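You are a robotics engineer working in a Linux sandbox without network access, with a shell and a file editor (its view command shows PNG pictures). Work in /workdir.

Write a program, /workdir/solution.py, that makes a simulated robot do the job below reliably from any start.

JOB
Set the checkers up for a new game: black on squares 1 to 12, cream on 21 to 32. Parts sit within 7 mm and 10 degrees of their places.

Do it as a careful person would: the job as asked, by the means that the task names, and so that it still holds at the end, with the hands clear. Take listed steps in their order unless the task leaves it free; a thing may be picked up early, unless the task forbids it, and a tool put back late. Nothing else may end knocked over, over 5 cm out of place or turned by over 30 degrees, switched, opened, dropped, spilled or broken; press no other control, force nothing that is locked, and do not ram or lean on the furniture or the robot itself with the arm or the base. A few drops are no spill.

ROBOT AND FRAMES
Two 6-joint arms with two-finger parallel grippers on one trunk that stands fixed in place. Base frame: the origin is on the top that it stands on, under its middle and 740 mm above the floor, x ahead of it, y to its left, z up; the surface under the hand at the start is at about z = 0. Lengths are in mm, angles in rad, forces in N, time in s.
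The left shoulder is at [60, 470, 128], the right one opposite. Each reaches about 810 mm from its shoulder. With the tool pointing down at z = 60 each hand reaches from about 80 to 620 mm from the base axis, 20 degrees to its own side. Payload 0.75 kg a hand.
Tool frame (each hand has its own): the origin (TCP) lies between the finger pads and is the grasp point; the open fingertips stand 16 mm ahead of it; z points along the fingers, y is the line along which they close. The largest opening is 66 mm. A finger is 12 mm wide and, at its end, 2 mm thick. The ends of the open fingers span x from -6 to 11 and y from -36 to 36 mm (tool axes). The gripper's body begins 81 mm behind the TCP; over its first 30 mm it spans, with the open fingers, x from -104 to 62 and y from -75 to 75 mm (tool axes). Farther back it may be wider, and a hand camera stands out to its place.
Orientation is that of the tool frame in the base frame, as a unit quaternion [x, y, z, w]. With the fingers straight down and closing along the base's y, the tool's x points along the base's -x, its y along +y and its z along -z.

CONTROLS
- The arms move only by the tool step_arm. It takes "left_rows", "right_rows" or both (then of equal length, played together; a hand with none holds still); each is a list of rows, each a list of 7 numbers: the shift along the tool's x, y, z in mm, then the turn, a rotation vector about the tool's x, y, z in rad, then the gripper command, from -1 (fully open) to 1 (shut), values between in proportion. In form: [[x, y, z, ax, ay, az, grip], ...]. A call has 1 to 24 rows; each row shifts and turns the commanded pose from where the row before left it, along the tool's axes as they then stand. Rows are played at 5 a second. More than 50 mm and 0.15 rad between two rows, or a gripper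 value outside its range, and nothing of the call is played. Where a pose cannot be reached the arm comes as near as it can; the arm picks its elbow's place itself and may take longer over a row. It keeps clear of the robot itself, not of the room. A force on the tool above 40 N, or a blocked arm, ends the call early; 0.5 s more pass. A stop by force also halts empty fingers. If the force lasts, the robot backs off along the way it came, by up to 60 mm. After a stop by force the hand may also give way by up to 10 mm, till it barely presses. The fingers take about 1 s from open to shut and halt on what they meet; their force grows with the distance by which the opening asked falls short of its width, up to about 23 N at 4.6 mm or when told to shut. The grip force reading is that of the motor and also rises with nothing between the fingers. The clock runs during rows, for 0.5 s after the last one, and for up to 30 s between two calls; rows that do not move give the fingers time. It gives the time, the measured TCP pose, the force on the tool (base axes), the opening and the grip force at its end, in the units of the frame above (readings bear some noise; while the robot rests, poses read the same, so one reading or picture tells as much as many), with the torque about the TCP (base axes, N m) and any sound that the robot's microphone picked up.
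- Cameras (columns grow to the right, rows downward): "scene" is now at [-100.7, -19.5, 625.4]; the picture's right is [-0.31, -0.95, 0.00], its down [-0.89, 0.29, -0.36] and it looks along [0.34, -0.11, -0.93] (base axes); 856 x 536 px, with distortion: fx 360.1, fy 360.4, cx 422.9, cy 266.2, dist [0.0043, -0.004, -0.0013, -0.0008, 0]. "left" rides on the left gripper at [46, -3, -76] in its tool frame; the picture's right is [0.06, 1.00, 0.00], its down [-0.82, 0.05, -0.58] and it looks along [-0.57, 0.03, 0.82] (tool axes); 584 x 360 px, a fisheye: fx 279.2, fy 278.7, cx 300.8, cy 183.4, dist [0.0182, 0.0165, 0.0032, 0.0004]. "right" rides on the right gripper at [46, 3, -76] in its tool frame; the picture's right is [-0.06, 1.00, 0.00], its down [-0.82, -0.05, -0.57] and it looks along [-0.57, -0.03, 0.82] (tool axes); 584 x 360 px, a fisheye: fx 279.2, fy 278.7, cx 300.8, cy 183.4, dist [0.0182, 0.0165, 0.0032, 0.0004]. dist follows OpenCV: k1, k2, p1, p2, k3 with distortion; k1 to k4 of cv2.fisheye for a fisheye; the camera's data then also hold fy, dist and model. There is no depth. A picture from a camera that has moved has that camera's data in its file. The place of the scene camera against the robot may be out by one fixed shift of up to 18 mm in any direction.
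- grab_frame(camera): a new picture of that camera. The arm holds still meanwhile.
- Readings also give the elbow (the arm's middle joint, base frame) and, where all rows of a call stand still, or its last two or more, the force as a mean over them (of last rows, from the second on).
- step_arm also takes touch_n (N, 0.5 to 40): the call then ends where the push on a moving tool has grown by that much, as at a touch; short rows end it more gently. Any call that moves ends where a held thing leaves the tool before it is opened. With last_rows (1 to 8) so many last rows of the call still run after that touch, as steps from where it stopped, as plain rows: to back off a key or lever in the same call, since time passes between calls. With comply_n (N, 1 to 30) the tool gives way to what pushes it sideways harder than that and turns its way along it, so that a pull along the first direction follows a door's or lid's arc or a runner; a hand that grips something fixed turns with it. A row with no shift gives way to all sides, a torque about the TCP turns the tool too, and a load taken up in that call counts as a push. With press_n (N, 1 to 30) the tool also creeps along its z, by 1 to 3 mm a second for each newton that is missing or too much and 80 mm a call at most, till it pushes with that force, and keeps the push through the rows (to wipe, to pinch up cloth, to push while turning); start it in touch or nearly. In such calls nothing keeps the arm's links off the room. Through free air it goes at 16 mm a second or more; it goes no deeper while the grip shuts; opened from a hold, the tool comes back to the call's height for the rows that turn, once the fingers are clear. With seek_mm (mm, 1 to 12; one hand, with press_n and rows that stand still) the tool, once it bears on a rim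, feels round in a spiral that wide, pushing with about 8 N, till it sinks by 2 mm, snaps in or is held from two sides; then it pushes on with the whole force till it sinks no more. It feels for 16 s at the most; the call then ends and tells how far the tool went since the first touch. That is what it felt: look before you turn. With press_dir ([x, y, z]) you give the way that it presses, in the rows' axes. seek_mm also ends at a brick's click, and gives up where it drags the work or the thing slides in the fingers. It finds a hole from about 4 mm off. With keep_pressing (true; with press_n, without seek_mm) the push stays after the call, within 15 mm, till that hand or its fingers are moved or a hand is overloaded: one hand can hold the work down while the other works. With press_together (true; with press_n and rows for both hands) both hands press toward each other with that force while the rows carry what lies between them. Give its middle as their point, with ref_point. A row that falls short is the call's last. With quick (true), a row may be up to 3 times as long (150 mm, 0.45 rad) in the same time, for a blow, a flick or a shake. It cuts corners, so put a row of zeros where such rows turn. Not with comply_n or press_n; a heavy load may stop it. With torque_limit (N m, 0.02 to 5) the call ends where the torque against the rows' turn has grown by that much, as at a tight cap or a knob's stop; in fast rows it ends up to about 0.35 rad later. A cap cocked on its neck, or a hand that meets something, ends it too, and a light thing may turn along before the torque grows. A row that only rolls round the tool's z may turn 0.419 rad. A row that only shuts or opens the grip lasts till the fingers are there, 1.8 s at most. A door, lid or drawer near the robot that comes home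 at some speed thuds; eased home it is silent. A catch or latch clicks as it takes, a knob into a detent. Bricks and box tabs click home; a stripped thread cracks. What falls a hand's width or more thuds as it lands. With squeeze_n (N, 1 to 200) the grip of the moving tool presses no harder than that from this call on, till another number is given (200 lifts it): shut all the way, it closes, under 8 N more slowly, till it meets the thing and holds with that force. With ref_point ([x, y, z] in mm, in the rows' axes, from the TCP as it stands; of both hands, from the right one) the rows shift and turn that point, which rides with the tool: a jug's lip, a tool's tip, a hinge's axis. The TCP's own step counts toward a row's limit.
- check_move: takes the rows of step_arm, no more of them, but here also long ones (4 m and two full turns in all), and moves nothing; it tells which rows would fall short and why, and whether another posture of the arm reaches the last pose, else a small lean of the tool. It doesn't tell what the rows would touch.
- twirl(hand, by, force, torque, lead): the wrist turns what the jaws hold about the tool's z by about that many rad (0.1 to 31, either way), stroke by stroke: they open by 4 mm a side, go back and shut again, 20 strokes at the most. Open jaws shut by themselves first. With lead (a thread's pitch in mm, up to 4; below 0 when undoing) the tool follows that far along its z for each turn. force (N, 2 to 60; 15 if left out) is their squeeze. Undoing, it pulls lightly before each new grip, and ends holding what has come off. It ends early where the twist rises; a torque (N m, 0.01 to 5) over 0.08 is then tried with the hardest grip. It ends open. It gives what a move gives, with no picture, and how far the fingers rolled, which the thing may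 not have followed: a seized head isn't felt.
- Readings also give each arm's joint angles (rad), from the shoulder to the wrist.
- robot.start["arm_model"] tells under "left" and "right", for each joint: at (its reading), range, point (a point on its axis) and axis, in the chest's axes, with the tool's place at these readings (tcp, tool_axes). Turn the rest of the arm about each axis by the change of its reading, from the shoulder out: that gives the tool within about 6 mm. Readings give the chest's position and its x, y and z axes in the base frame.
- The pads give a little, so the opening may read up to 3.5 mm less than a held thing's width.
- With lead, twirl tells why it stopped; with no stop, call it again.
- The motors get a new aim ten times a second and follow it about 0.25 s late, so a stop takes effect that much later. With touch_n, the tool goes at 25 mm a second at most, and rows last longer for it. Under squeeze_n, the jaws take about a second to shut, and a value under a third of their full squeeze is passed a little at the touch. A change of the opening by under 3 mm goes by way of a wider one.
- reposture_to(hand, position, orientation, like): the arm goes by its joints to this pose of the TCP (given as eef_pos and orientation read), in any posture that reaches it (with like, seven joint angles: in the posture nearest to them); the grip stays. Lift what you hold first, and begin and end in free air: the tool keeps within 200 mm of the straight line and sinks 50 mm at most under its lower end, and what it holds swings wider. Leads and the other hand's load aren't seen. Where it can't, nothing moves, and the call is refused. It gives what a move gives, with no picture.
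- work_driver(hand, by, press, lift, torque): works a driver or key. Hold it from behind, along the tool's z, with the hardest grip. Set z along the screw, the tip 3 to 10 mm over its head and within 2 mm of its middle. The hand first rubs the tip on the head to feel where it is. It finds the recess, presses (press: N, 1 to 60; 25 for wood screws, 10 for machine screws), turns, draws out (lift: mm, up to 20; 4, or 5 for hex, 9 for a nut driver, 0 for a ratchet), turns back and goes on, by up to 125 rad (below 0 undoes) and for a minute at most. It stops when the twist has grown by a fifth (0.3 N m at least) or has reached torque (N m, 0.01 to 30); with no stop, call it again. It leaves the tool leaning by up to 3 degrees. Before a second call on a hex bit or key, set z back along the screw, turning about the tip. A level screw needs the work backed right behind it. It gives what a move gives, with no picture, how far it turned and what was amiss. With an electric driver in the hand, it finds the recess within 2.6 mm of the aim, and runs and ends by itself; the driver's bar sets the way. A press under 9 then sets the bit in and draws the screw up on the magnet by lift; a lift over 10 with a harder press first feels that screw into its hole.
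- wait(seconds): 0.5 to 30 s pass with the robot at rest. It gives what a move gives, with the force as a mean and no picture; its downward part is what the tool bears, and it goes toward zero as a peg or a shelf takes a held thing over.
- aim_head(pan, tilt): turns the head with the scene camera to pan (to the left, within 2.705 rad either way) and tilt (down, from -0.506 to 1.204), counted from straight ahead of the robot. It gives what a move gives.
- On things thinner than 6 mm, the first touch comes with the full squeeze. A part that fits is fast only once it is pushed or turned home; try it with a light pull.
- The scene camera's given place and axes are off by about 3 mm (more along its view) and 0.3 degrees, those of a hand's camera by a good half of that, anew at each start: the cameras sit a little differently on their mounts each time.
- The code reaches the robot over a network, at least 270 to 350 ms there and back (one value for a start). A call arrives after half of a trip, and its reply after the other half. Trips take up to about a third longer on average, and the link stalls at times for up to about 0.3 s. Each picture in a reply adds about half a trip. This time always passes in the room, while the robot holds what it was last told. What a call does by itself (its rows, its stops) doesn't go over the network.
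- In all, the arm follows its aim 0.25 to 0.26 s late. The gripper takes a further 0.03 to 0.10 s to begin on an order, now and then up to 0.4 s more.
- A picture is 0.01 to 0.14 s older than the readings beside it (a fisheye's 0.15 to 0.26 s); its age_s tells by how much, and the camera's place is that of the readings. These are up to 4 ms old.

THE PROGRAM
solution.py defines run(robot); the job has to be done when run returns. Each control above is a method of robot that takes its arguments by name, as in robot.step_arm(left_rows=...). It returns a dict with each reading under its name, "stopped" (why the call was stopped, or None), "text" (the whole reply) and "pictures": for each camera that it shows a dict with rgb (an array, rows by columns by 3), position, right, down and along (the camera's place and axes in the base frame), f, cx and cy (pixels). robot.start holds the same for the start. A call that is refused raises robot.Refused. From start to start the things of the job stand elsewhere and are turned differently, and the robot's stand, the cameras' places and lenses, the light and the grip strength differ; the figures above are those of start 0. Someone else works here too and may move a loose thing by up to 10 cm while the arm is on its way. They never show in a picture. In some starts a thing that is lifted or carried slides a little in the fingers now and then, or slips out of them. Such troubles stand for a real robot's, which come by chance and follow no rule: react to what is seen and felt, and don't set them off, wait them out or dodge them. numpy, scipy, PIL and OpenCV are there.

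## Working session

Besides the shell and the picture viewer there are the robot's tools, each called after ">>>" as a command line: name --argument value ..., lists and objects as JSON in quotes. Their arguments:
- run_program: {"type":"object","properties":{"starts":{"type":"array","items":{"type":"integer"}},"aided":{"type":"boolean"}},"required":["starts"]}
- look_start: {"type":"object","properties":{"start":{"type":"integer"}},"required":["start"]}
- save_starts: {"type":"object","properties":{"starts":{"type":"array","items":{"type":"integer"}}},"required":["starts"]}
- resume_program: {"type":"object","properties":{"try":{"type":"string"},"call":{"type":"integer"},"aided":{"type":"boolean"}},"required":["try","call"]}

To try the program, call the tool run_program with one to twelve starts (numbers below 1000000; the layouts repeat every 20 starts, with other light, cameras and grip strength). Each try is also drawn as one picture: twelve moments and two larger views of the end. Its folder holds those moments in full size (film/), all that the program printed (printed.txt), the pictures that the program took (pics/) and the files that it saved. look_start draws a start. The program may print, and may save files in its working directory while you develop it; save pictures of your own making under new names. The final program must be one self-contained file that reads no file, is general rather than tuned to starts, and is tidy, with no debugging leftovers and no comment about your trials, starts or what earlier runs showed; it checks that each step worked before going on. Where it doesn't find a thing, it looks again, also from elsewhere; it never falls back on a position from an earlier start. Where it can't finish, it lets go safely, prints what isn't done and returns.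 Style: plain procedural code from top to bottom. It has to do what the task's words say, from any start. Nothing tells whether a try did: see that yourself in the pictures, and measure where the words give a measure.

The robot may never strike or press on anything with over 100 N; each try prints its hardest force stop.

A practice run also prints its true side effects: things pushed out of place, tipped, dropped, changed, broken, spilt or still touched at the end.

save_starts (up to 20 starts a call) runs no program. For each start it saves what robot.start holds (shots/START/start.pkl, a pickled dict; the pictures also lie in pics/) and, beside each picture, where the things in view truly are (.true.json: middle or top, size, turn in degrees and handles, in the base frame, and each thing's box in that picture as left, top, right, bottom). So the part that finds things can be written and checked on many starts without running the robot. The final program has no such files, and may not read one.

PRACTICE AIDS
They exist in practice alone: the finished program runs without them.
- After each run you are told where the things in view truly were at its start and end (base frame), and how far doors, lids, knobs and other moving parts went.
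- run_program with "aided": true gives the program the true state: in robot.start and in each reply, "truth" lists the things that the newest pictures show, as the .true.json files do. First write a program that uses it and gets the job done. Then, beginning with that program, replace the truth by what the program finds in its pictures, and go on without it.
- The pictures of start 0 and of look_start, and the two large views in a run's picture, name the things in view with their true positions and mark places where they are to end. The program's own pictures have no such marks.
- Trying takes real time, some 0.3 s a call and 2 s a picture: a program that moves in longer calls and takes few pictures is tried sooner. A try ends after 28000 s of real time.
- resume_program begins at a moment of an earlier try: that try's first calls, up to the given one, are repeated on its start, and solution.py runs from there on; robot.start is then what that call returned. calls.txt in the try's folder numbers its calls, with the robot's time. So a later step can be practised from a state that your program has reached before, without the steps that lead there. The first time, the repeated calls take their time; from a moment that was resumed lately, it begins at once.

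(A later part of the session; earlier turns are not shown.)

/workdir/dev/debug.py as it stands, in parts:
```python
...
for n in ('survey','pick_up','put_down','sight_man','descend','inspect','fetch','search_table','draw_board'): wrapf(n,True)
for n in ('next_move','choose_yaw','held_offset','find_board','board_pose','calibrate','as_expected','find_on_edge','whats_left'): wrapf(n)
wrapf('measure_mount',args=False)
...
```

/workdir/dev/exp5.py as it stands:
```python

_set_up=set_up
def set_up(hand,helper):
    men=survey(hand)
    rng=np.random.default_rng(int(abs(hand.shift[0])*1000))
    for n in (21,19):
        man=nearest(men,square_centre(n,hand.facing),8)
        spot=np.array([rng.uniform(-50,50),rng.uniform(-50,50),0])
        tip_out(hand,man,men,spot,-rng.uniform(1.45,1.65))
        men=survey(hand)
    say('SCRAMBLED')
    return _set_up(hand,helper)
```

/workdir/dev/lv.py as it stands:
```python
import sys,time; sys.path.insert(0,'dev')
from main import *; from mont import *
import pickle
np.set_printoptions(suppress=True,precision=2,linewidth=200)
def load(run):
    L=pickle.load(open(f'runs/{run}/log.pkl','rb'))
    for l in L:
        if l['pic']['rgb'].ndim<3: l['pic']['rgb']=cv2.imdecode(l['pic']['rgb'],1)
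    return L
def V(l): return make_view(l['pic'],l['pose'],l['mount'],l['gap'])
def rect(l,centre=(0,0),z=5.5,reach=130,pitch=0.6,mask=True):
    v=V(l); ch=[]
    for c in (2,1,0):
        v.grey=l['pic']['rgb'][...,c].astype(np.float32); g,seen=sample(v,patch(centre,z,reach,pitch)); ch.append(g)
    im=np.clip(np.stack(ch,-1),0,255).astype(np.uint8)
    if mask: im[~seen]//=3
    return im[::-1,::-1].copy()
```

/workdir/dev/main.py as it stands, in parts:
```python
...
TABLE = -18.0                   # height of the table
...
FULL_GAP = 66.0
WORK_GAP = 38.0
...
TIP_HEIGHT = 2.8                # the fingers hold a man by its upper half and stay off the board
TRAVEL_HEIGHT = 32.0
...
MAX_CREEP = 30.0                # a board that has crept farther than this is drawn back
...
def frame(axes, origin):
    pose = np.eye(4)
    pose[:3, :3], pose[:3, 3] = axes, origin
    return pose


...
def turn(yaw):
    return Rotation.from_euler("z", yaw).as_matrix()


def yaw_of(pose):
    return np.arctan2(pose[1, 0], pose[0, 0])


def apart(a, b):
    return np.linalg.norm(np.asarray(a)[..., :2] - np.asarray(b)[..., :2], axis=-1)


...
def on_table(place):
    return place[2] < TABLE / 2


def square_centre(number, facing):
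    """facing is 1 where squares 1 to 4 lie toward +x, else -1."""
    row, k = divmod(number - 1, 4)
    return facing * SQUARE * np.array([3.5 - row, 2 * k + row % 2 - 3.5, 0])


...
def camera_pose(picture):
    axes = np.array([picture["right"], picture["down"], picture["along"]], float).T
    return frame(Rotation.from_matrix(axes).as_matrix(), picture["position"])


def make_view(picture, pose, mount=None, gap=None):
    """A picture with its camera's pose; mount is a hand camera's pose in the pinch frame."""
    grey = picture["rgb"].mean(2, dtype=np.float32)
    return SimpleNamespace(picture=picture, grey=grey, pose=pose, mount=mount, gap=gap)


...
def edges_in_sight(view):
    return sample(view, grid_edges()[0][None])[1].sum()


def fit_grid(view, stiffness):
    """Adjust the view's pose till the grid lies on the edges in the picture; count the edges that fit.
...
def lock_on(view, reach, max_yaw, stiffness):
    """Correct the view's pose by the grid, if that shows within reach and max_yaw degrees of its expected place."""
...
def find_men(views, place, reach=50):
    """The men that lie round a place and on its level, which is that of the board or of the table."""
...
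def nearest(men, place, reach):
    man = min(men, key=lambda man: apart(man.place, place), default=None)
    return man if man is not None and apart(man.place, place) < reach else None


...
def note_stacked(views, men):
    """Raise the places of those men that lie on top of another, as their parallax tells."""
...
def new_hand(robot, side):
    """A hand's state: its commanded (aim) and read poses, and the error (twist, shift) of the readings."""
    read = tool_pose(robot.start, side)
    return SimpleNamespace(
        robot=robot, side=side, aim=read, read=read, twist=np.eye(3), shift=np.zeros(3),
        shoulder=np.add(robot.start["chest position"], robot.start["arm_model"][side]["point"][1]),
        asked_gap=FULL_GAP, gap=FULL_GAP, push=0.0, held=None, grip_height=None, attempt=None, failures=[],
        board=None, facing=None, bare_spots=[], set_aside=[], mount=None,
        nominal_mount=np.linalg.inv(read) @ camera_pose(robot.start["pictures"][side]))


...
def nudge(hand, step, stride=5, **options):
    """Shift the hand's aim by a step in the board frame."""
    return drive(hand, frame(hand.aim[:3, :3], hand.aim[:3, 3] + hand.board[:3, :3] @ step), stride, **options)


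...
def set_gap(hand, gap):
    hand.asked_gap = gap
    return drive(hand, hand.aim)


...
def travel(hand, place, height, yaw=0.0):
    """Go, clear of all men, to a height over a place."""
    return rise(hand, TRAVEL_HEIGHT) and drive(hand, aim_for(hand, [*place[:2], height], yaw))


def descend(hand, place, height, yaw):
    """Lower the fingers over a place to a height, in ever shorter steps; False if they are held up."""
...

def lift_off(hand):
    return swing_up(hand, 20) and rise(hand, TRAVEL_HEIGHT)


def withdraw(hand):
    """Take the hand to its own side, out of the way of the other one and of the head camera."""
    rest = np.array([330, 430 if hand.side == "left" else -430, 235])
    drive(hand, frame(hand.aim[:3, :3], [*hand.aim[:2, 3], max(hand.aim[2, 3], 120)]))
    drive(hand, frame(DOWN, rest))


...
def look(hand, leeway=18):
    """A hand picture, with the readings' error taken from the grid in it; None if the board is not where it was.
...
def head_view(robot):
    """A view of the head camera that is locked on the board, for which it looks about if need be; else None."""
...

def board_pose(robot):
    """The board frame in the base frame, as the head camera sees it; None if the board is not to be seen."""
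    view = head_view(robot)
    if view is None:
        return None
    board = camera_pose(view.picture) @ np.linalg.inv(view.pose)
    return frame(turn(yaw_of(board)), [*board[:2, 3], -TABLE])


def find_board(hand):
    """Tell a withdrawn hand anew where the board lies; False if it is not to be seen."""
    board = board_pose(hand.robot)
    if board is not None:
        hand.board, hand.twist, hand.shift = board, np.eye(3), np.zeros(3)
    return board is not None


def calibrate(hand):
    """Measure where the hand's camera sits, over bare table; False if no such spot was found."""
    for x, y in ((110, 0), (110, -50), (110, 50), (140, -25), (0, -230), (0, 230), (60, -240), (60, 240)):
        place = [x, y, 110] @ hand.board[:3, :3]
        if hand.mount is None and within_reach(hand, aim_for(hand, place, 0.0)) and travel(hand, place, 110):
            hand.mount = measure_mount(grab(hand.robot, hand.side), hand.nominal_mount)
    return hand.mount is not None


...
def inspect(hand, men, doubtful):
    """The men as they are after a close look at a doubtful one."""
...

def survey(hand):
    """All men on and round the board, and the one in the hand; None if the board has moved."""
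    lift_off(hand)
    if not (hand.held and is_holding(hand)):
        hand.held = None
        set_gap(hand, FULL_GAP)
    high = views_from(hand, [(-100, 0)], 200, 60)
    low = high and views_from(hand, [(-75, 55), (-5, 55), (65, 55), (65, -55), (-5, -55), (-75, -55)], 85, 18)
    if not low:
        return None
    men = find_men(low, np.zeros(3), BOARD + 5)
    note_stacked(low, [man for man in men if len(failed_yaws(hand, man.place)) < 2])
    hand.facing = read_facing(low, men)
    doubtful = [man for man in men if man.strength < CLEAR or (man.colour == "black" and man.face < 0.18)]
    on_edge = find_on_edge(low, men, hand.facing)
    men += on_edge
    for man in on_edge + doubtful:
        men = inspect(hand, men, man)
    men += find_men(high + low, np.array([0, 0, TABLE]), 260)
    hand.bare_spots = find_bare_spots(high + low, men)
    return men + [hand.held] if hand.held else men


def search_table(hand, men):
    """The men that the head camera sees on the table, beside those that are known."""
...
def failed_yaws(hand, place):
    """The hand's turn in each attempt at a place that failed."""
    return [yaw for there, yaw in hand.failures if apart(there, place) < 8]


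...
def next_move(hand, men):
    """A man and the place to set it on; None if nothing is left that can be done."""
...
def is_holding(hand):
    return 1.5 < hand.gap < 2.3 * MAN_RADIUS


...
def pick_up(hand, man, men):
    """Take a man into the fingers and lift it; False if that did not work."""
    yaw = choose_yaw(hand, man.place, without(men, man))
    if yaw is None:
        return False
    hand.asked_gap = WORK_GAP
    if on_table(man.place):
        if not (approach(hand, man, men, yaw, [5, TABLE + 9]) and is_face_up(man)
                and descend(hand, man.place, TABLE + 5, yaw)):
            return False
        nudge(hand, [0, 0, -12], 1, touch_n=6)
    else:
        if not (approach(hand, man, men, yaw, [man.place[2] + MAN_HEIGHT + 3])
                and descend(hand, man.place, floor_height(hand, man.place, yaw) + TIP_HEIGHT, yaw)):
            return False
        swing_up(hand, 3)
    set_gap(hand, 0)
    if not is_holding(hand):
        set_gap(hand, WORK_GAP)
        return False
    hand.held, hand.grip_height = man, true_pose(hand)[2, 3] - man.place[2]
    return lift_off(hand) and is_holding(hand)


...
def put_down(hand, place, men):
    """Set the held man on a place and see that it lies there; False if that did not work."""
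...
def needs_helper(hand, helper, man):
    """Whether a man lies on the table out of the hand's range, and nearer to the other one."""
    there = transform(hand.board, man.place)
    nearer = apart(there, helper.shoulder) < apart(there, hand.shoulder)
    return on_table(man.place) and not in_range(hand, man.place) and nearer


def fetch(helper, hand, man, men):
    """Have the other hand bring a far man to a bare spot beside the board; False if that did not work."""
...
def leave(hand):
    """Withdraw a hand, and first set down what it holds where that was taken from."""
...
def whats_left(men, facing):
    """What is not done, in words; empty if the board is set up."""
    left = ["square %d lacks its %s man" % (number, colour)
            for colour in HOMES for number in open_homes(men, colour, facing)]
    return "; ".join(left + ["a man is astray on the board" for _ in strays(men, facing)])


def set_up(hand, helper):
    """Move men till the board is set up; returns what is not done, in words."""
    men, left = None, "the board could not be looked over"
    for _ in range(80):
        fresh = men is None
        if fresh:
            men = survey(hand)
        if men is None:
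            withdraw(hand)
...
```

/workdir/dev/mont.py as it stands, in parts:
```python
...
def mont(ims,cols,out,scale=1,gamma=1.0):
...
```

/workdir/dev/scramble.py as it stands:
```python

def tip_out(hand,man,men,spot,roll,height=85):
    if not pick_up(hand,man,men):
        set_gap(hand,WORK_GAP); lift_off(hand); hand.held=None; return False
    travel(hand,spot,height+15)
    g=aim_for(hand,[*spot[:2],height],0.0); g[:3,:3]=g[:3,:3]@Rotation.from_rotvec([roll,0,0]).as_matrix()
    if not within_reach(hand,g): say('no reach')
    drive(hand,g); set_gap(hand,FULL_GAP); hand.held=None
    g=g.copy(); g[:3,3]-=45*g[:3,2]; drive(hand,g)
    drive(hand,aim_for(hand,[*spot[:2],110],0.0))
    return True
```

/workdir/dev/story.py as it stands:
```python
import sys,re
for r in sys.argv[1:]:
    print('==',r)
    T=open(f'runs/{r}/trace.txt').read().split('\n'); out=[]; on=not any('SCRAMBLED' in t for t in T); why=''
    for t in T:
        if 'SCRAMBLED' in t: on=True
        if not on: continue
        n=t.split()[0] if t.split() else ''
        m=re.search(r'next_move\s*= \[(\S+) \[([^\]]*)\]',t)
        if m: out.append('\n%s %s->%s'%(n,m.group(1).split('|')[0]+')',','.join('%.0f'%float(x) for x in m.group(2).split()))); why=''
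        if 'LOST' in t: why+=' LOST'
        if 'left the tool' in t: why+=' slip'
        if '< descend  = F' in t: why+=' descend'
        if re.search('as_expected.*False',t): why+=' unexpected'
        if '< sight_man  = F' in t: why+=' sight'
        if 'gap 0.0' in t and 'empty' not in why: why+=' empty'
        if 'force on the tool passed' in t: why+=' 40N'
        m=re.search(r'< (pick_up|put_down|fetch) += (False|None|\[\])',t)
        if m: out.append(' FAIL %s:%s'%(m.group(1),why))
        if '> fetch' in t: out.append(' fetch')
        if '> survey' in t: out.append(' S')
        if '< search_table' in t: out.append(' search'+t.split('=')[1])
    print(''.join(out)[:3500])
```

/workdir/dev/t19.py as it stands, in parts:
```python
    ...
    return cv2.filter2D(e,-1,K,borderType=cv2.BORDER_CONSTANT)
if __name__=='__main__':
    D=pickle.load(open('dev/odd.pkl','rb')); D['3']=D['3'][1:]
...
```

View /workdir/pics/m.png

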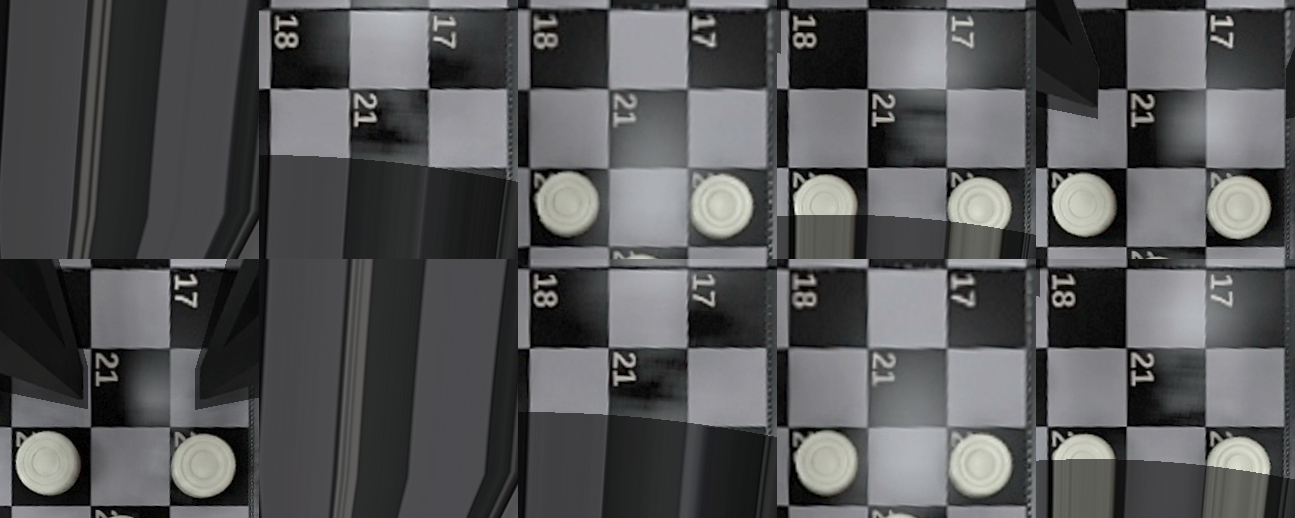

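```bash
cd /workdir; for d in runs/02[27]_* runs/03[1-4]_*; do grep -H "find_on_edge.*X(" $d/trace.txt | cut -c6-130; done | head -20; echo; grep -E "b\((4|5)[0-9]\.[0-9],(6|7|8)[0-9]\.[0-9]" -o -n runs/034_start138/trace.txt | head -14 | tr '\n' ' '; echo; awk '$1>=150 && $1<=190' runs/034_start138/trace.txt | cut -c1-175 | grep -vE "as_expected|< descend|sight_man"
```

```text
027_start64/trace.txt:169    find_on_edge 1 = [X(94.8,-41.5,0|0.00,0.00)]
027_start67/trace.txt:286    find_on_edge 1 = [X(90.3,19.9,0|0.00,0.00) X(-40.5,-67.5,0|0.00,0.00)]
034_start123/trace.txt:309    find_on_edge 1 = [X(-43.5,-68.6,0|0.00,0.00)]
034_start123/trace.txt:311      find_on_edge [view] 1 = [X(-43.5,-73.9,0|0.00,0.00)]
034_start123/trace.txt:348    find_on_edge 1 = [X(-40.1,-71.0,0|0.00,0.00)]
034_start123/trace.txt:350      find_on_edge [view] 1 = [X(-46.5,-73.2,0|0.00,0.00)]

271:b(41.6,69.4 273:b(40.7,67.8 274:b(40.7,67.8 538:b(53.6,80.5 544:b(53.6,80.5 547:b(53.6,80.5 549:b(53.6,80.5 550:b(53.6,80.5 553:b(53.6,80.5 555:b(53.8,80.2 556:b(53.8,80.2 565:b(53.8,80.2 567:b(53.6,80.1 568:b(53.6,80.1 
150     drive [ 0.9 -0.4 -1. ] -> at [41.1 69.6  8. ] tip 7.9 lag [ 1.8 -1.7  1.7] tilt [ 0.3 -0.3] gap 20.5 push 2.0 
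151   look #26  n 100 at [40.9 69.5  7.9] tip 7.9 dshift [-0.3  0.  -0. ] twist [ 0.7  0.2 -1.1]
151    held_offset  view [ 0.3 -0.2 -0. ] = [ 0.4 -0.2 -0. ]
151   > descend  [42.1 69.6  0. ] 2.80 0.00
152     drive [ 1.2  0.1 -3.6] -> at [40.9 69.9  5.1] tip 5.0 lag [ 0.6 -1.6  2.4] tilt [ 0.2 -0.2] gap 20.5 push 2.4 
153     drive [ 0.   0.  -1.5] -> at [41.3 70.4  3.2] tip 3.1 lag [ 1.  -1.1  2. ] tilt [ 0.2 -0.2] gap 20.5 push 3.5 
154   drive [0.4 0.6 3. ] -> at [40.9 69.   3.2] tip 3.1 lag [ 0.3 -3.1 -1. ] tilt [ 0.1 -0.5] gap 20.5 push 0.3 
155   drive [0. 0. 0.] -> at [40.4 68.3  3.3] tip 3.0 lag [-0.3 -3.8 -0.9] tilt [-0.1 -0.7] gap 38.4 push -0.3 
156   drive [ 2.4  3.8 20.1] -> at [42.8 71.1 12.9] tip 12.6 lag [ -0.3  -4.7 -11.4] tilt [0.9 0.7] gap 38.4 push -3.7 
157   drive [0.  0.  7.7] -> at [42.4 70.1 19.7] tip 19.5 lag [ -0.7  -5.7 -12.3] tilt [0.9 0.4] gap 38.4 push -4.8 
158     look #27  n 125 at [43.1 70.2 19.9] tip 19.6 dshift [ 0.5  0.  -0.1] twist [ 0.7  0.3 -1.2]
158     find_men [41.6 69.4  0. ] = [b(13.0,41.8,0|0.75,0.58) b(40.7,67.8,0|0.63,0.38) b(91.8,72.1,0|0.29,0.17)]
158 < put_down  = True
158  whats_left 1 = square 5 lacks its black man; square 10 lacks its black man; square 21 lacks its cream man; square 26 lacks its cream man; square 28 lacks its cream man; a
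158  next_move  = [c(-11.1,72.2,0|0.79,0.48) [-69.4  69.4   0. ]]
158 > pick_up  c(-11.1,72.2,0|0.79,0.48)
159    choose_yaw  [-11.1  72.2   0. ] = 0.00
160   drive [-54.7  -3.9   0.1] -> at [-9.7 72.1 23.2] tip 22.7 lag [ 1.4 -0.2 -8.8] tilt [ 0.  -1.3] gap 38.4 push -2.3 
161     look #28  n 158 at [-9.2 72.1 23.4] tip 22.9 dshift [0.2 0.1 0.2] twist [ 0.6  0.4 -1.2]
161     find_men [-11.1  72.2   0. ] = [c(-40.8,41.3,0|0.83,0.55) c(-39.9,99.8,0|0.82,0.53) c(-11.5,72.5,0|0.81,0.49) b(38.5,68.5,0|0.31,0.23)]
161   > descend  [-11.5  72.5   0. ] 8.50 0.00
162     drive [ -2.3   0.4 -10.1] -> at [-10.1  70.8  18.7] tip 18.3 lag [ 3.1 -1.9 -3.4] tilt [ 0. -1.] gap 38.4 push -0.3 
163     drive [-1.4  1.7 -6.9] -> at [-10.7  73.1  17.7] tip 17.5 lag [ 3.9 -1.2  2.4] tilt [ 0.3 -0.5] gap 38.4 push 2.6 
164     drive [-0.8 -0.7 -6.3] -> at [-11.4  72.4  11.4] tip 11.2 lag [ 4.  -1.3  2.4] tilt [ 0.4 -0.4] gap 38.4 push 2.7 
165     drive [-0.1  0.1 -1.9] -> at [-11.4  72.7   9.2] tip 9.0 lag [ 4.1 -1.1  2.1] tilt [ 0.4 -0.4] gap 38.4 push 1.7 
166     look #29  n 148 at [-11.3  72.7   8.9] tip 8.8 dshift [ 0.1  0.3 -0.2] twist [ 0.5  0.5 -1.2]
166     find_men [-11.5  72.5   0. ] = [c(-39.9,99.8,0|0.83,0.53) c(-40.7,41.3,0|0.81,0.54) c(-11.9,72.4,0|0.72,0.43) b(37.9,68.8,0|0.30,0.19)]
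166   > descend  [-11.9  72.4   0. ] 2.80 0.00
167     drive [-0.6 -0.3 -4.2] -> at [-12.   72.4   5. ] tip 4.9 lag [ 4.  -1.3  2.3] tilt [ 0.3 -0.3] gap 38.4 push 2.6 
168     drive [ 0.   0.  -1.5] -> at [-12.5  71.8   3.1] tip 3.0 lag [ 3.5 -1.8  1.9] tilt [ 0.3 -0.4] gap 38.4 push 3.6 
169   drive [0.3 0.7 3. ] -> at [-12.6  72.4   2.6] tip 2.5 lag [ 3.1 -2.  -1.6] tilt [ 0.4 -0.2] gap 38.4 push 1.1 
170   drive [0. 0. 0.] -> at [-13.3  72.1   2.5] tip 2.4 lag [ 2.4 -2.3 -1.7] tilt [ 0.6 -0.4] gap 20.3 push 0.6 
171   drive [ 2.1  4.3 20.1] -> at [-13.   74.1  13.6] tip 13.3 lag [  0.6  -4.6 -10.7] tilt [1. 1.] gap 20.3 push -3.1 
172   drive [0.  0.  7.7] -> at [-13.6  72.7  20.4] tip 20.1 lag [  0.   -6.  -11.6] tilt [0.9 0.9] gap 20.3 push -4.5 
172 < pick_up  = True
172 > put_down  [-69.4  69.4   0. ]
173    choose_yaw  [-69.4  69.4   0. ] = 0.00
174   drive [-35.7  -9.6   0. ] -> at [-46.1  68.3  24. ] tip 23.8 lag [ 3.2 -0.9 -8. ] tilt [-0.  -1.3] gap 20.3 push -2.5 
175   look #30  n 151 at [-46.5  70.4  24.4] tip 24.2 dshift [-0.2  2.3  0.4] twist [ 0.6  0.5 -1.3]
175   find_men [-69.4  69.4   0. ] = [c(-70.7,19.4,0|0.38,0.27)]
175    held_offset  view [0. 0. 0.] = [-1.8  0.4 -0. ]
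176   drive [-21.7  -2.7  -0.4] -> at [-69.8  66.6  23.4] tip 23.2 lag [ 1.4 -2.3 -8.6] tilt [ 0.  -1.4] gap 20.3 push -0.9 
176   > descend  [-71.2  69.    0. ] 8.50 0.00
177     drive [ -1.4   2.3 -10.3] -> at [-69.8  70.7  22.5] tip 22.4 lag [ 2.9 -0.5  0.8] tilt [ 0.4 -0.4] gap 20.3 push 2.4 
178     drive [-1.4 -1.8 -9.7] -> at [-70.6  68.2  13.7] tip 13.6 lag [ 3.5 -1.2  1.7] tilt [ 0.4 -0.2] gap 20.3 push 2.7 
179     drive [-0.6  0.7 -3.6] -> at [-70.9  69.3   9.8] tip 9.7 lag [ 3.8 -0.9  1.4] tilt [ 0.4 -0.2] gap 20.3 push 2.5 
180     drive [-0.3 -0.4 -1.2] -> at [-71.2  69.    9.1] tip 9.0 lag [ 3.8 -0.8  2. ] tilt [ 0.4 -0.2] gap 20.3 push 2.8 
181   look #31  n 122 at [-71.5  69.    9.3] tip 9.2 dshift [-0.5  0.2  0.3] twist [ 0.7  0.5 -1.3]
181    held_offset  view [-1.8  0.4 -0. ] = [-1.   0.2 -0. ]
181   > descend  [-70.4  69.2   0. ] 2.80 0.00
182     drive [ 1.1  0.2 -4.5] -> at [-71.5  69.3   4. ] tip 3.9 lag [ 2.9 -0.9  1.1] tilt [ 0.4 -0.3] gap 20.3 push 2.5 
183     drive [ 0.   0.  -1.1] -> at [-71.4  69.5   3.6] tip 3.5 lag [ 3.  -0.7  1.8] tilt [ 0.4 -0.3] gap 20.3 push 2.9 
184     drive [ 0.   0.  -0.7] -> at [-71.3  69.6   3.1] tip 3.0 lag [ 3.1 -0.6  2. ] tilt [ 0.4 -0.1] gap 20.3 push 4.1 
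185   drive [0.3 0.8 3. ] -> at [-71.7  69.2   2.9] tip 2.8 lag [ 2.4 -1.8 -1.2] tilt [ 0.4 -0.3] gap 20.3 push 2.8 
186   drive [0. 0. 0.] -> at [-71.5  69.5   2.9] tip 2.8 lag [ 2.6 -1.6 -1.3] tilt [ 0.5 -0.1] gap 37.8 push 1.1 
187   drive [ 1.6  4.9 20.1] -> at [-70.5  71.5  15.8] tip 15.3 lag [ 2.  -4.4 -8.4] tilt [1.  1.4] gap 37.8 push -3.0 
188   drive [0.  0.  7.7] -> at [-71.   69.4  21.8] tip 21.2 lag [  1.5  -6.6 -10.2] tilt [0.9 1.2] gap 37.8 push -4.3 
189     look #32  n 169 at [-70.4  69.4  21.8] tip 21.3 dshift [ 0.2 -0.1  0.1] twist [ 0.6  0.5 -1.4]
189     find_men [-69.4  69.4   0. ] = [c(-96.1,44.8,0|0.83,0.55) c(-96.2,99.9,0|0.81,0.53) c(-69.6,69.8,0|0.77,0.51)]
189 < put_down  = True
189  whats_left 1 = square 5 lacks its black man; square 10 lacks its black man; square 21 lacks its cream man; square 26 lacks its cream man; a man is astray on the board; a 
189  next_move  = [b(-41.1,-67.0,0|0.66,0.47) [ 69.4 -69.4   0. ]]
189 > pick_up  b(-41.1,-67.0,0|0.66,0.47)
190    choose_yaw  [-41.1 -67.    0. ] = 0.00
```

```bash
cd /workdir; awk '$1>=189 && $1<=305' runs/034_start138/trace.txt | grep -E "look|next_move|choose_yaw" | cut -c1-130; awk '$1>=249 && $1<=280' runs/034_start138/trace.txt | grep -E "find_men" | cut -c1-170; cat > dev/t33.py <<'EOF'
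exec(open('dev/lv.py').read())
L=load('034_start138')
ims=[rect(L[i],(35,60),5.5,55,0.45) for i in (27,29,43,44,45,48,49,50,51,56)]
mont(ims,5,'pics/m.png',1,0.7)
EOF
python dev/t33.py
```

```text
189     look #32  n 169 at [-70.4  69.4  21.8] tip 21.3 dshift [ 0.2 -0.1  0.1] twist [ 0.6  0.5 -1.4]
189  next_move  = [b(-41.1,-67.0,0|0.66,0.47) [ 69.4 -69.4   0. ]]
190    choose_yaw  [-41.1 -67.    0. ] = 0.00
192     look #33  n 170 at [-37.5 -68.   29.6] tip 29.4 dshift [ 0.3 -0.1 -1.1] twist [ 0.8  0.3 -1.4]
197     look #34  n 152 at [-41.2 -67.6   8.5] tip 8.4 dshift [-0.   0.3 -0.1] twist [ 0.8  0.2 -1.4]
204    choose_yaw  [ 69.4 -69.4   0. ] = 0.00
206   look #35  n 85 at [ 91.2 -71.4  32.6] tip 32.5 dshift [ 2.7  2.7 -0.1] twist [ 0.5 -0.1 -1.7]
212   look #36  n 78 at [ 67.3 -69.    8.2] tip 8.2 dshift [-0.3  0.3  0.1] twist [ 0.6 -0.2 -1.8]
219     look #37  n 109 at [ 69.  -67.1  24.3] tip 23.7 dshift [0.7 0.1 0.3] twist [ 0.5 -0.2 -1.7]
219  next_move  = [c(42.8,-38.6,0|0.78,0.48) [-41.6 -69.4   0. ]]
220    choose_yaw  [ 42.8 -38.6   0. ] = 0.00
222     look #38  n 125 at [ 44.5 -43.4  31.3] tip 31.2 dshift [ 0.   0.2 -0.1] twist [ 0.7 -0.1 -1.6]
227     look #39  n 109 at [ 42.  -38.4   8.4] tip 8.3 dshift [-0.1  0.2 -0. ] twist [ 0.6 -0.1 -1.7]
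234    choose_yaw  [-41.6 -69.4   0. ] = 0.00
236   look #40  n 128 at [-18.4 -70.4  29.1] tip 29.0 dshift [ 0.6  2.  -0.3] twist [ 0.7  0.3 -1.5]
242   look #41  n 122 at [-43.  -70.3   8.8] tip 8.8 dshift [-0.2  0.3  0.1] twist [ 0.7  0.3 -1.4]
249     look #42  n 177 at [-38.4 -66.9  27.9] tip 26.6 dshift [-0.3 -0.1  0.3] twist [ 0.7  0.3 -1.5]
249  next_move  = [b(12.9,41.1,0|0.64,0.40) [ 41.6 -41.6   0. ]]
250    choose_yaw  [12.9 41.1  0. ] = 0.00
252     look #43  n 146 at [15.1 36.7 29.2] tip 29.1 dshift [ 0.9 -0.7 -0. ] twist [ 0.7  0.5 -1.5]
257     look #44  n 133 at [12.8 41.8  8.4] tip 8.3 dshift [-0.2  0.7 -0.1] twist [ 0.6  0.4 -1.5]
264    choose_yaw  [ 41.6 -41.6   0. ] = 0.00
266   look #45  n 97 at [ 71.8 -28.8  28.2] tip 28.1 dshift [ 6.1 15.3 -0.3] twist [ 0.6 -0.1 -5.6]
272   look #46  n 94 at [ 40.1 -38.9   7.6] tip 7.6 dshift [-1.1  2.4 -0.2] twist [ 0.7  0.  -5.5]
280     look #47  n 122 at [ 42.8 -40.2  24.9] tip 24.1 dshift [ 0.7 -0.2  0.1] twist [ 0.8 -0.  -5.4]
280  next_move  = [c(82.9,-167.9,-18|0.79,0.60) [-69.4 -41.6   0. ]]
285   look #48  n 329 at [-95.    6.4 192.9] tip 191.9 dshift [ 2.3 10.5  1.2] twist [ 0.6  0.5 -5.2]
288   look #49  n 261 at [-67.7  53.   87.2] tip 87.1 dshift [ 3.5 -1.3 -0. ] twist [ 0.7  0.6 -5.4]
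291   look #50  n 216 at [-1.8 45.9 83.7] tip 83.5 dshift [ 0.7 -5.2 -0.6] twist [ 0.8  0.6 -5.3]
294   look #51  n 150 at [66.  46.1 82.5] tip 82.3 dshift [-0.4 -5.5  0.3] twist [ 0.9  0.1 -5.3]
297   look #52  n 144 at [ 59.8 -54.9  79.7] tip 79.2 dshift [-7.4  0.2 -0.5] twist [ 0.7 -0.2 -5.4]
300   look #53  n 203 at [ -1.6 -51.6  81.6] tip 81.2 dshift [ 0.3  4.7 -0.5] twist [ 0.8  0.1 -5.4]
303   look #54  n 259 at [-70.7 -48.6  84.6] tip 84.3 dshift [-0.6  5.6  0.4] twist [ 0.8  0.4 -5.3]
305     look #55  n 86 at [106.1  54.7  44. ] tip 43.6 dshift [  8.9 -13.2  -0.1] twist [ 0.7  0.2 -5.4]
305  next_move  = [b(53.6,80.5,0|0.58,0.27) [41.6 69.4  0. ]]
249     find_men [-41.6 -69.4   0. ] = [c(-70.0,-93.8,0|0.82,0.55) c(-40.5,-69.8,0|0.78,0.49)]
252     find_men [12.9 41.1  0. ] = [b(12.8,41.0,0|0.65,0.41) b(63.1,44.1,0|0.23,0.17)]
257     find_men [12.8 41.   0. ] = [b(12.8,41.2,0|0.62,0.36)]
266   find_men [ 41.6 -41.6   0. ] = [b(40.3,-91.9,0|0.27,0.18) b(41.6,8.7,0|0.24,0.19)]
280     find_men [ 41.6 -41.6   0. ] = [b(42.7,-40.8,0|0.61,0.39) b(91.7,-39.3,0|0.30,0.14)]
```

View /workdir/pics/m.png

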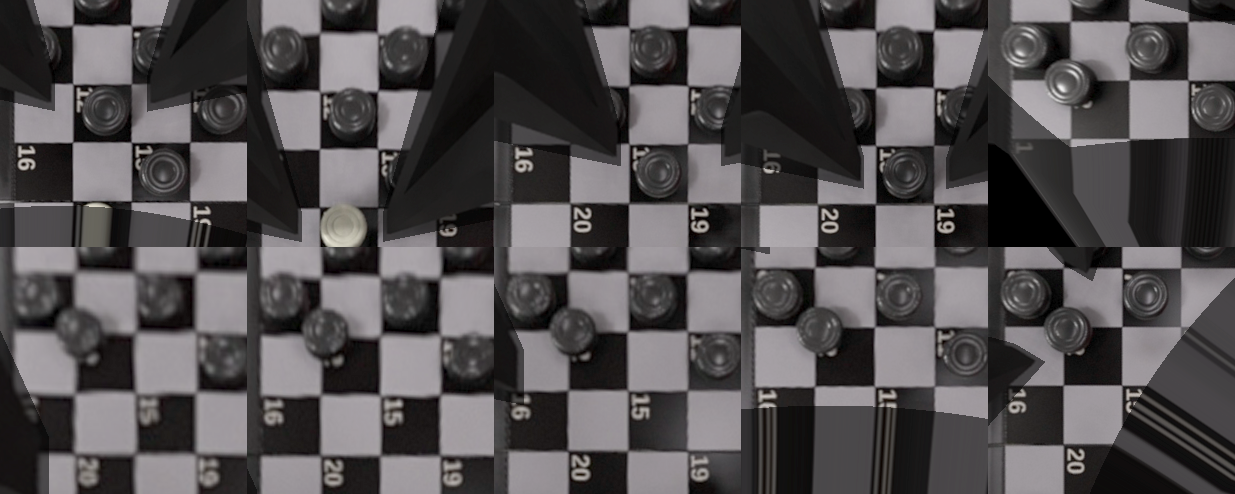

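```bash
cd /workdir; cat > dev/t34.py <<'EOF'
exec(open('dev/lv.py').read())
import glob,json
def loadpic(f):
    p=json.load(open(f[:-4]+'.json')); p['rgb']=cv2.imread(f)[...,::-1].copy(); return p
if __name__=='__main__':
  for d in sorted(glob.glob('runs/03[34]_*')):
    fs=sorted(glob.glob(d+'/pics/*_scene.png')); out=[]
    for f in (fs[1],fs[-1]):
        p=loadpic(f); guess=frame(np.eye(3),[300,0,-TABLE]); v=make_view(p,np.linalg.inv(guess)@camera_pose(p))
        t=time.time(); ok=lock_on(v,450,90,2000); t=time.time()-t
        b=camera_pose(p)@np.linalg.inv(v.pose)
        out.append('%s %d/%d %s %.1f° %.1fs'%(ok,fit_grid(v,2000),edges_in_sight(v),b[:3,3].round(0),np.degrees(yaw_of(b)),t))
    print(d[5:],len(fs),' | '.join(out))
EOF
python dev/t34.py
```

```text
033_start102 5 True 248/336 [ 308. -155.    8.] 0.1° 1.1s | True 258/336 [ 283. -162.    8.] -0.5° 1.0s
033_start112 5 True 240/336 [ 253. -228.   14.] -0.0° 1.2s | True 239/336 [ 222. -233.   14.] 0.4° 1.0s
033_start115 5 True 244/336 [ 260. -173.    9.] -0.0° 1.0s | True 250/336 [ 239. -192.   10.] 1.1° 0.9s
034_start120 3 True 261/336 [ 246. -164.   11.] -0.2° 1.0s | True 258/336 [ 246. -165.   11.] 0.3° 1.0s
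034_start123 3 True 258/336 [ 246. -168.    3.] 0.3° 0.9s | True 268/336 [ 246. -171.    3.] -1.2° 1.0s
034_start125 3 True 234/336 [ 254. -163.   11.] -0.0° 1.0s | True 236/336 [ 257. -165.   11.] -1.1° 1.0s
034_start127 3 True 245/336 [ 247. -215.   18.] -0.0° 1.0s | True 239/336 [ 249. -204.   19.] 0.0° 0.9s
034_start128 3 True 243/336 [ 242. -159.    9.] 0.0° 1.0s | True 247/336 [ 239. -162.    8.] -0.9° 0.9s
034_start130 3 True 246/336 [ 249. -177.   12.] -0.1° 1.1s | True 244/336 [ 255. -171.   12.] -0.7° 1.0s
034_start131 3 True 235/336 [ 246. -172.    9.] 0.2° 1.0s | True 227/336 [ 249. -158.    8.] 2.1° 0.9s
034_start134 3 True 237/336 [ 260. -164.    7.] 0.4° 1.0s | True 221/336 [ 266. -142.    7.] 0.1° 1.0s
034_start136 3 True 213/336 [ 368. -165.    8.] -0.0° 1.0s | True 220/336 [ 370. -162.    9.] 1.2° 1.0s
034_start138 4 True 227/336 [ 252. -170.    9.] 0.3° 0.9s | True 251/336 [ 250. -186.    9.] 3.8° 1.0s
034_start139 3 True 220/336 [ 252. -160.    3.] -0.1° 1.0s | True 231/336 [ 252. -173.    4.] 0.8° 1.0s
034_start142 3 True 243/336 [ 299. -159.    5.] 0.1° 1.1s | True 245/336 [ 295. -177.    6.] -0.2° 1.2s
```

```bash
cd /workdir; cp dev/main.py dev/main_v3.py; python - <<'EOF'
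s=open('dev/main.py').read()
def rep(a,b,n=1):
    global s
    assert s.count(a)==n,(a,s.count(a))
    s=s.replace(a,b)
a=s.index('def board_pose(robot):'); b=s.index('def calibrate(hand):')
s=s[:a]+'''def find_board(hand):
    """Withdraw a hand and tell it anew where the board lies in the base frame; False if that is not to be seen."""
    withdraw(hand)
    view = head_view(hand.robot)
    if view is None:
        return False
    board = camera_pose(view.picture) @ np.linalg.inv(view.pose)
    hand.board, hand.twist, hand.shift = frame(turn(yaw_of(board)), [*board[:2, 3], -TABLE]), np.eye(3), np.zeros(3)
    return True


'''+s[b:]
rep('''    lift_off(hand)
    if not (hand.held and is_holding(hand)):
        hand.held = None
        set_gap(hand, FULL_GAP)
    high =''','''    if not (hand.held and is_holding(hand)):
        hand.held, hand.asked_gap = None, FULL_GAP
    high =''')
rep('''    note_stacked(low, [man for man in men if len(failed_yaws(hand, man.place)) < 2])
''','''    note_stacked(low, [man for man in men if not felt_nothing(hand, man.place)])
''')
rep('''        men = inspect(hand, men, man)
    men += find_men(''','''        men = inspect(hand, men, man)
    men = [man for man in men if man.colour or not felt_nothing(hand, man.place)]
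    men += find_men(''')
rep('''def survey(hand):
''','''def felt_nothing(hand, place):
    """Whether the fingers have twice shut on nothing at a place; glare can look like a man on edge."""
    return sum(apart(there, place) < 12 for there in hand.empty_grips) >= 2


def survey(hand):
''')
rep('''    if not is_holding(hand):
        set_gap(hand, WORK_GAP)
''','''    if not is_holding(hand):
        hand.empty_grips.append(man.place)
        set_gap(hand, WORK_GAP)
''')
rep('''        asked_gap=FULL_GAP, gap=FULL_GAP, push=0.0, held=None, grip_height=None, attempt=None, failures=[],
        board=None, facing=None, bare_spots=[], set_aside=[], mount=None,
        nominal_mount=np.linalg.inv(read) @ camera_pose(robot.start["pictures"][side]))
''','''        mount=None, nominal_mount=np.linalg.inv(read) @ camera_pose(robot.start["pictures"][side]),
        asked_gap=FULL_GAP, gap=FULL_GAP, push=0.0, held=None, grip_height=None,
        board=None, facing=None, bare_spots=[], set_aside=[],
        attempt=None, failures=[], empty_grips=[])
''')
a=s.index('def set_up(hand, helper):')
s=s[:a]+'''def move_men(hand, helper, men, move):
    """Make a move, and go on with the other men on the board as long as all goes as expected."""
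    for _ in range(30):
        man, place = move
        if hand.held or not needs_helper(hand, helper, man):
            done = (hand.held or pick_up(hand, man, men)) and put_down(hand, place, men)
        else:
            done = fetch(helper, hand, man, men)
        if not done:
            hand.failures.append(hand.attempt)
            lift_off(hand)
            return
        move = next_move(hand, men)
        if not move or on_table(move[0].place):
            return


def draw_board(hand, way):
    """Draw the board a short stretch along a way in the base frame, with the shut fingers on its bare middle."""
    middle = np.zeros(3)
    if travel(hand, middle, 60) and look(hand):
        hand.asked_gap = 0
        if travel(hand, middle, TRAVEL_HEIGHT) and descend(hand, middle, TIP_HEIGHT, 0.0):
            nudge(hand, [0, 0, -12], 1, touch_n=4)
            nudge(hand, [0, 0, -10], 2)
            nudge(hand, 25 * way / np.linalg.norm(way) @ hand.board[:3, :3], 2)
    lift_off(hand)


def set_up(hand, helper):
    """Look the board over and move men, by turns, till it is set up; returns what is not done, in words."""
    origin, left = hand.board[:3, 3], "the board could not be looked over"
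    for _ in range(40):
        men = survey(hand)
        if men is not None:
            left = whats_left(men, hand.facing)
            if left and not hand.held and not next_move(hand, men):
                men += search_table(hand, men)
            move = next_move(hand, men)
            if move:
                move_men(hand, helper, men, move)
            elif left or apart(hand.board[:3, 3], origin) < MAX_CREEP:
                return left
            else:
                left = "the board is not back in its place"
                draw_board(hand, origin - hand.board[:3, 3])
        if (men is None or not is_holding(hand)) and not find_board(hand):
            return "the board is no longer to be seen"
    return left


def run(robot):
    hand, helper = new_hand(robot, "right"), new_hand(robot, "left")
    withdraw(helper)
    if not find_board(hand):
        print("Not done: the board is not to be seen.")
        return
    if hand.board[1, 3] > 0:
        helper.board = hand.board
        hand, helper = helper, hand
    try:
        left = set_up(hand, helper) if calibrate(hand) else "the hand's camera does not show the fingers"
    except robot.Refused as refusal:
        left = "the robot refused a call (%s)" % refusal
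    leave(hand)
    print("Not done: %s." % left if left else "The checkers are set up.")
'''
open('dev/main.py','w').write(s)
d=open('dev/debug.py').read().replace("'board_pose',","")
open('dev/debug.py','w').write(d)
EOF
sed -n '/^def survey/,/^# ---.*choosing/p;/^def fetch/,/^def leave/p' dev/main.py; awk 'length>120{print FNR": "$0}' dev/main.py
```

```text
def survey(hand):
    """All men on and round the board, and the one in the hand; None if the board has moved."""
    if not (hand.held and is_holding(hand)):
        hand.held, hand.asked_gap = None, FULL_GAP
    high = views_from(hand, [(-100, 0)], 200, 60)
    low = high and views_from(hand, [(-75, 55), (-5, 55), (65, 55), (65, -55), (-5, -55), (-75, -55)], 85, 18)
    if not low:
        return None
    men = find_men(low, np.zeros(3), BOARD + 5)
    note_stacked(low, [man for man in men if not felt_nothing(hand, man.place)])
    hand.facing = read_facing(low, men)
    doubtful = [man for man in men if man.strength < CLEAR or (man.colour == "black" and man.face < 0.18)]
    on_edge = find_on_edge(low, men, hand.facing)
    men += on_edge
    for man in on_edge + doubtful:
        men = inspect(hand, men, man)
    men = [man for man in men if man.colour or not felt_nothing(hand, man.place)]
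    men += find_men(high + low, np.array([0, 0, TABLE]), 260)
    hand.bare_spots = find_bare_spots(high + low, men)
    return men + [hand.held] if hand.held else men


def search_table(hand, men):
    """The men that the head camera sees on the table, beside those that are known."""
    withdraw(hand)
    hand.robot.aim_head(pan=0.0, tilt=1.1)
    view = head_view(hand.robot)
    seen = find_men([view], np.array([0, 0, TABLE]), 420) if view else []
    return [man for man in seen if man.strength > CLEAR and not nearest(men, man.place, 15)]


# ---------------------------------------------------------------- choosing
def fetch(helper, hand, man, men):
    """Have the other hand bring a far man to a bare spot beside the board; False if that did not work."""
    hand.attempt = man.place, None
    withdraw(hand)
    if not find_board(helper):
        return False
    spots = [spot for spot in hand.bare_spots if in_range(hand, spot) and in_range(helper, spot)]
    if not spots:
        return False
    spot = min(spots, key=lambda spot: apart(spot, man.place))
    side = np.sign(helper.shoulder[1])
    try:
        return (calibrate(helper) and views_from(helper, [(-100, 150 * side), (-60, 110 * side)], 100, 45)
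                and pick_up(helper, man, men) and put_down(helper, spot, men))
    finally:
        leave(helper)


def leave(hand):
```

```bash
cd /workdir; cat > dev/exp14.py <<'EOF'

_foe=find_on_edge
def find_on_edge(views,men,facing):
    r=_foe(views,men,facing); p=square_centre(21,facing)+[*np.random.uniform(-4,4,2),0]
    if not nearest(men,p,15) and not nearest(r,p,15): r.append(SimpleNamespace(place=p,colour=None))
    return r
EOF
python - <<'EOF'
s=open('dev/main.py').read()
t=s.replace("    origin, left = hand.board[:3, 3], ","    a = 1000 * hand.mount[0, 3]; off = 55 * np.array([np.cos(a), np.sin(a), 0]); print('pretended shift', off)\n    origin, left = hand.board[:3, 3] + off, ")
assert t!=s
open('solution.py','w').write(t+open('dev/debug.py').read()+open('dev/exp14.py').read())
EOF
rm -rf runs/02*/pics runs/03[0-3]*/pics
```

```text
(no output)
```

>>> run_program --starts '[123,136]'

```text
start 123: the program ran to its end; ended at 727 s after 520 calls; force stops 0; side effects: none; picture: runs/035_start123/film.png
truly, at the start (base frame, mm): checker middle [351.0, -262.0, 21.0], turned 4.0 degrees; checker middle [351.0, -206.0, 21.0], turned -68.0 degrees; checker middle [352.0, -151.0, 21.0], turned -33.0 degrees; checker middle [351.0, -95.0, 21.0], turned -170.0 degrees; checker middle [323.0, -178.0, 21.0], turned -28.0 degrees; checker middle [323.0, -123.0, 21.0], turned 18.0 degrees; checker middle [324.0, -68.0, 21.0], turned 91.0 degrees; checker middle [156.0, -234.0, 21.0], turned 104.0 degrees; checker middle [157.0, -178.0, 21.0], turned -132.0 degrees; checker middle [158.0, -123.0, 21.0], turned -86.0 degrees; checker middle [158.0, -68.0, 21.0], turned -5.0 degrees; checker middle [184.0, -262.0, 21.0], turned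 -61.0 degrees; checker middle [184.0, -151.0, 21.0], turned -107.0 degrees; checker middle [212.0, -178.0, 21.0], turned -17.0 degrees; checker middle [214.0, -68.0, 21.0], turned -79.0 degrees; checker middle [270.0, -234.0, 21.0], turned -128.0 degrees
truly, at the end (base frame, mm): checker middle [338.0, -225.0, 21.0], turned 5.0 degrees; checker middle [337.0, -170.0, 21.0], turned -67.0 degrees; checker middle [336.0, -115.0, 21.0], turned -32.0 degrees; checker middle [335.0, -59.0, 21.0], turned -169.0 degrees; checker middle [309.0, -143.0, 21.0], turned -27.0 degrees; checker middle [307.0, -87.0, 21.0], turned 19.0 degrees; checker middle [307.0, -32.0, 21.0], turned 92.0 degrees; checker middle [143.0, -201.0, 21.0], turned 105.0 degrees; checker middle [143.0, -146.0, 21.0], turned -131.0 degrees; checker middle [142.0, -91.0, 21.0], turned -84.0 degrees; checker middle [141.0, -35.0, 21.0], turned -4.0 degrees; checker middle [171.0, -229.0, 21.0], turned -60.0 degrees; checker middle [169.0, -118.0, 21.0], turned -106.0 degrees; checker middle [198.0, -145.0, 21.0], turned -16.0 degrees; checker middle [197.0, -34.0, 21.0], turned -78.0 degrees; checker middle [281.0, -230.0, 21.0], turned -36.0 degrees
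pretended shift [-34.   43.2   0. ]
The checkers are set up.
calls 520 surveys 7 picks 11 fails 2 cpu 77

start 136: the program ran to its end; ended at 734 s after 540 calls; force stops 0; side effects: none; picture: runs/035_start136/film.png
truly, at the start (base frame, mm): checker middle [451.0, -262.0, 21.0], turned 4.0 degrees; checker middle [451.0, -206.0, 21.0], turned -68.0 degrees; checker middle [451.0, -151.0, 21.0], turned -33.0 degrees; checker middle [451.0, -96.0, 21.0], turned -170.0 degrees; checker middle [423.0, -179.0, 21.0], turned -28.0 degrees; checker middle [423.0, -123.0, 21.0], turned 18.0 degrees; checker middle [424.0, -68.0, 21.0], turned 91.0 degrees; checker middle [256.0, -234.0, 21.0], turned 104.0 degrees; checker middle [257.0, -179.0, 21.0], turned -132.0 degrees; checker middle [258.0, -123.0, 21.0], turned -86.0 degrees; checker middle [258.0, -68.0, 21.0], turned -5.0 degrees; checker middle [284.0, -262.0, 21.0], turned -61.0 degrees; checker middle [284.0, -151.0, 21.0], turned -107.0 degrees; checker middle [312.0, -179.0, 21.0], turned -17.0 degrees; checker middle [314.0, -68.0, 21.0], turned -79.0 degrees; checker middle [370.0, -234.0, 21.0], turned -128.0 degrees
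truly, at the end (base frame, mm): checker middle [484.0, -233.0, 21.0], turned 3.0 degrees; checker middle [484.0, -178.0, 21.0], turned -69.0 degrees; checker middle [486.0, -123.0, 21.0], turned -34.0 degrees; checker middle [486.0, -67.0, 21.0], turned -171.0 degrees; checker middle [457.0, -150.0, 21.0], turned -29.0 degrees; checker middle [458.0, -95.0, 21.0], turned 17.0 degrees; checker middle [459.0, -39.0, 21.0], turned 90.0 degrees; checker middle [289.0, -203.0, 21.0], turned 103.0 degrees; checker middle [291.0, -147.0, 21.0], turned -133.0 degrees; checker middle [293.0, -92.0, 21.0], turned -87.0 degrees; checker middle [293.0, -36.0, 21.0], turned -6.0 degrees; checker middle [316.0, -231.0, 21.0], turned -62.0 degrees; checker middle [318.0, -120.0, 21.0], turned -108.0 degrees; checker middle [346.0, -148.0, 21.0], turned -18.0 degrees; checker middle [350.0, -37.0, 21.0], turned -80.0 degrees; checker middle [428.0, -236.0, 21.0], turned -38.0 degrees
pretended shift [32.8 44.2  0. ]
The checkers are set up.
calls 540 surveys 7 picks 11 fails 2 cpu 79
```

```bash
cd /workdir; python dev/story.py 035_start123 | cut -c1-140; grep -c "< draw_board" runs/035*/trace.txt; cat dev/main.py dev/debug.py dev/scramble.py dev/exp5.py > solution.py
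```

```text
== 035_start123
 S
29 c(-13.7,16.8,0)->-42,42,0
29 c(-13.7,16.8,0)->-42,42,0
58 b(12.9,41.1,0)->42,14,0
89 b(16.1,-66.6,0)->42,-97,0
119 b(15.6,99.8,0)->42,69,0
152 c(-11.3,72.2,0)->-69,69,0
184 b(12.9,-13.7,0)->69,-69,0
215 c(42.9,-38.7,0)->-69,-42,0
247 b(-41.1,-67.1,0)->42,-42,0
279 c(163.0,-165.1,-18)->-42,-69,0 S
305 X(-40.2,-68.7,0)->-100,-170,-18
305 X(-40.2,-68.7,0)->-100,-170,-18 FAIL pick_up: empty S
346 X(-39.5,-72.7,0)->-100,-170,-18
346 X(-39.5,-72.7,0)->-100,-170,-18 FAIL pick_up: S
387 c(149.3,-182.0,-18)->-42,-69,0
387 c(149.3,-182.0,-18)->-42,-69,0 S S S
runs/035_start123/trace.txt:2
runs/035_start136/trace.txt:2
```

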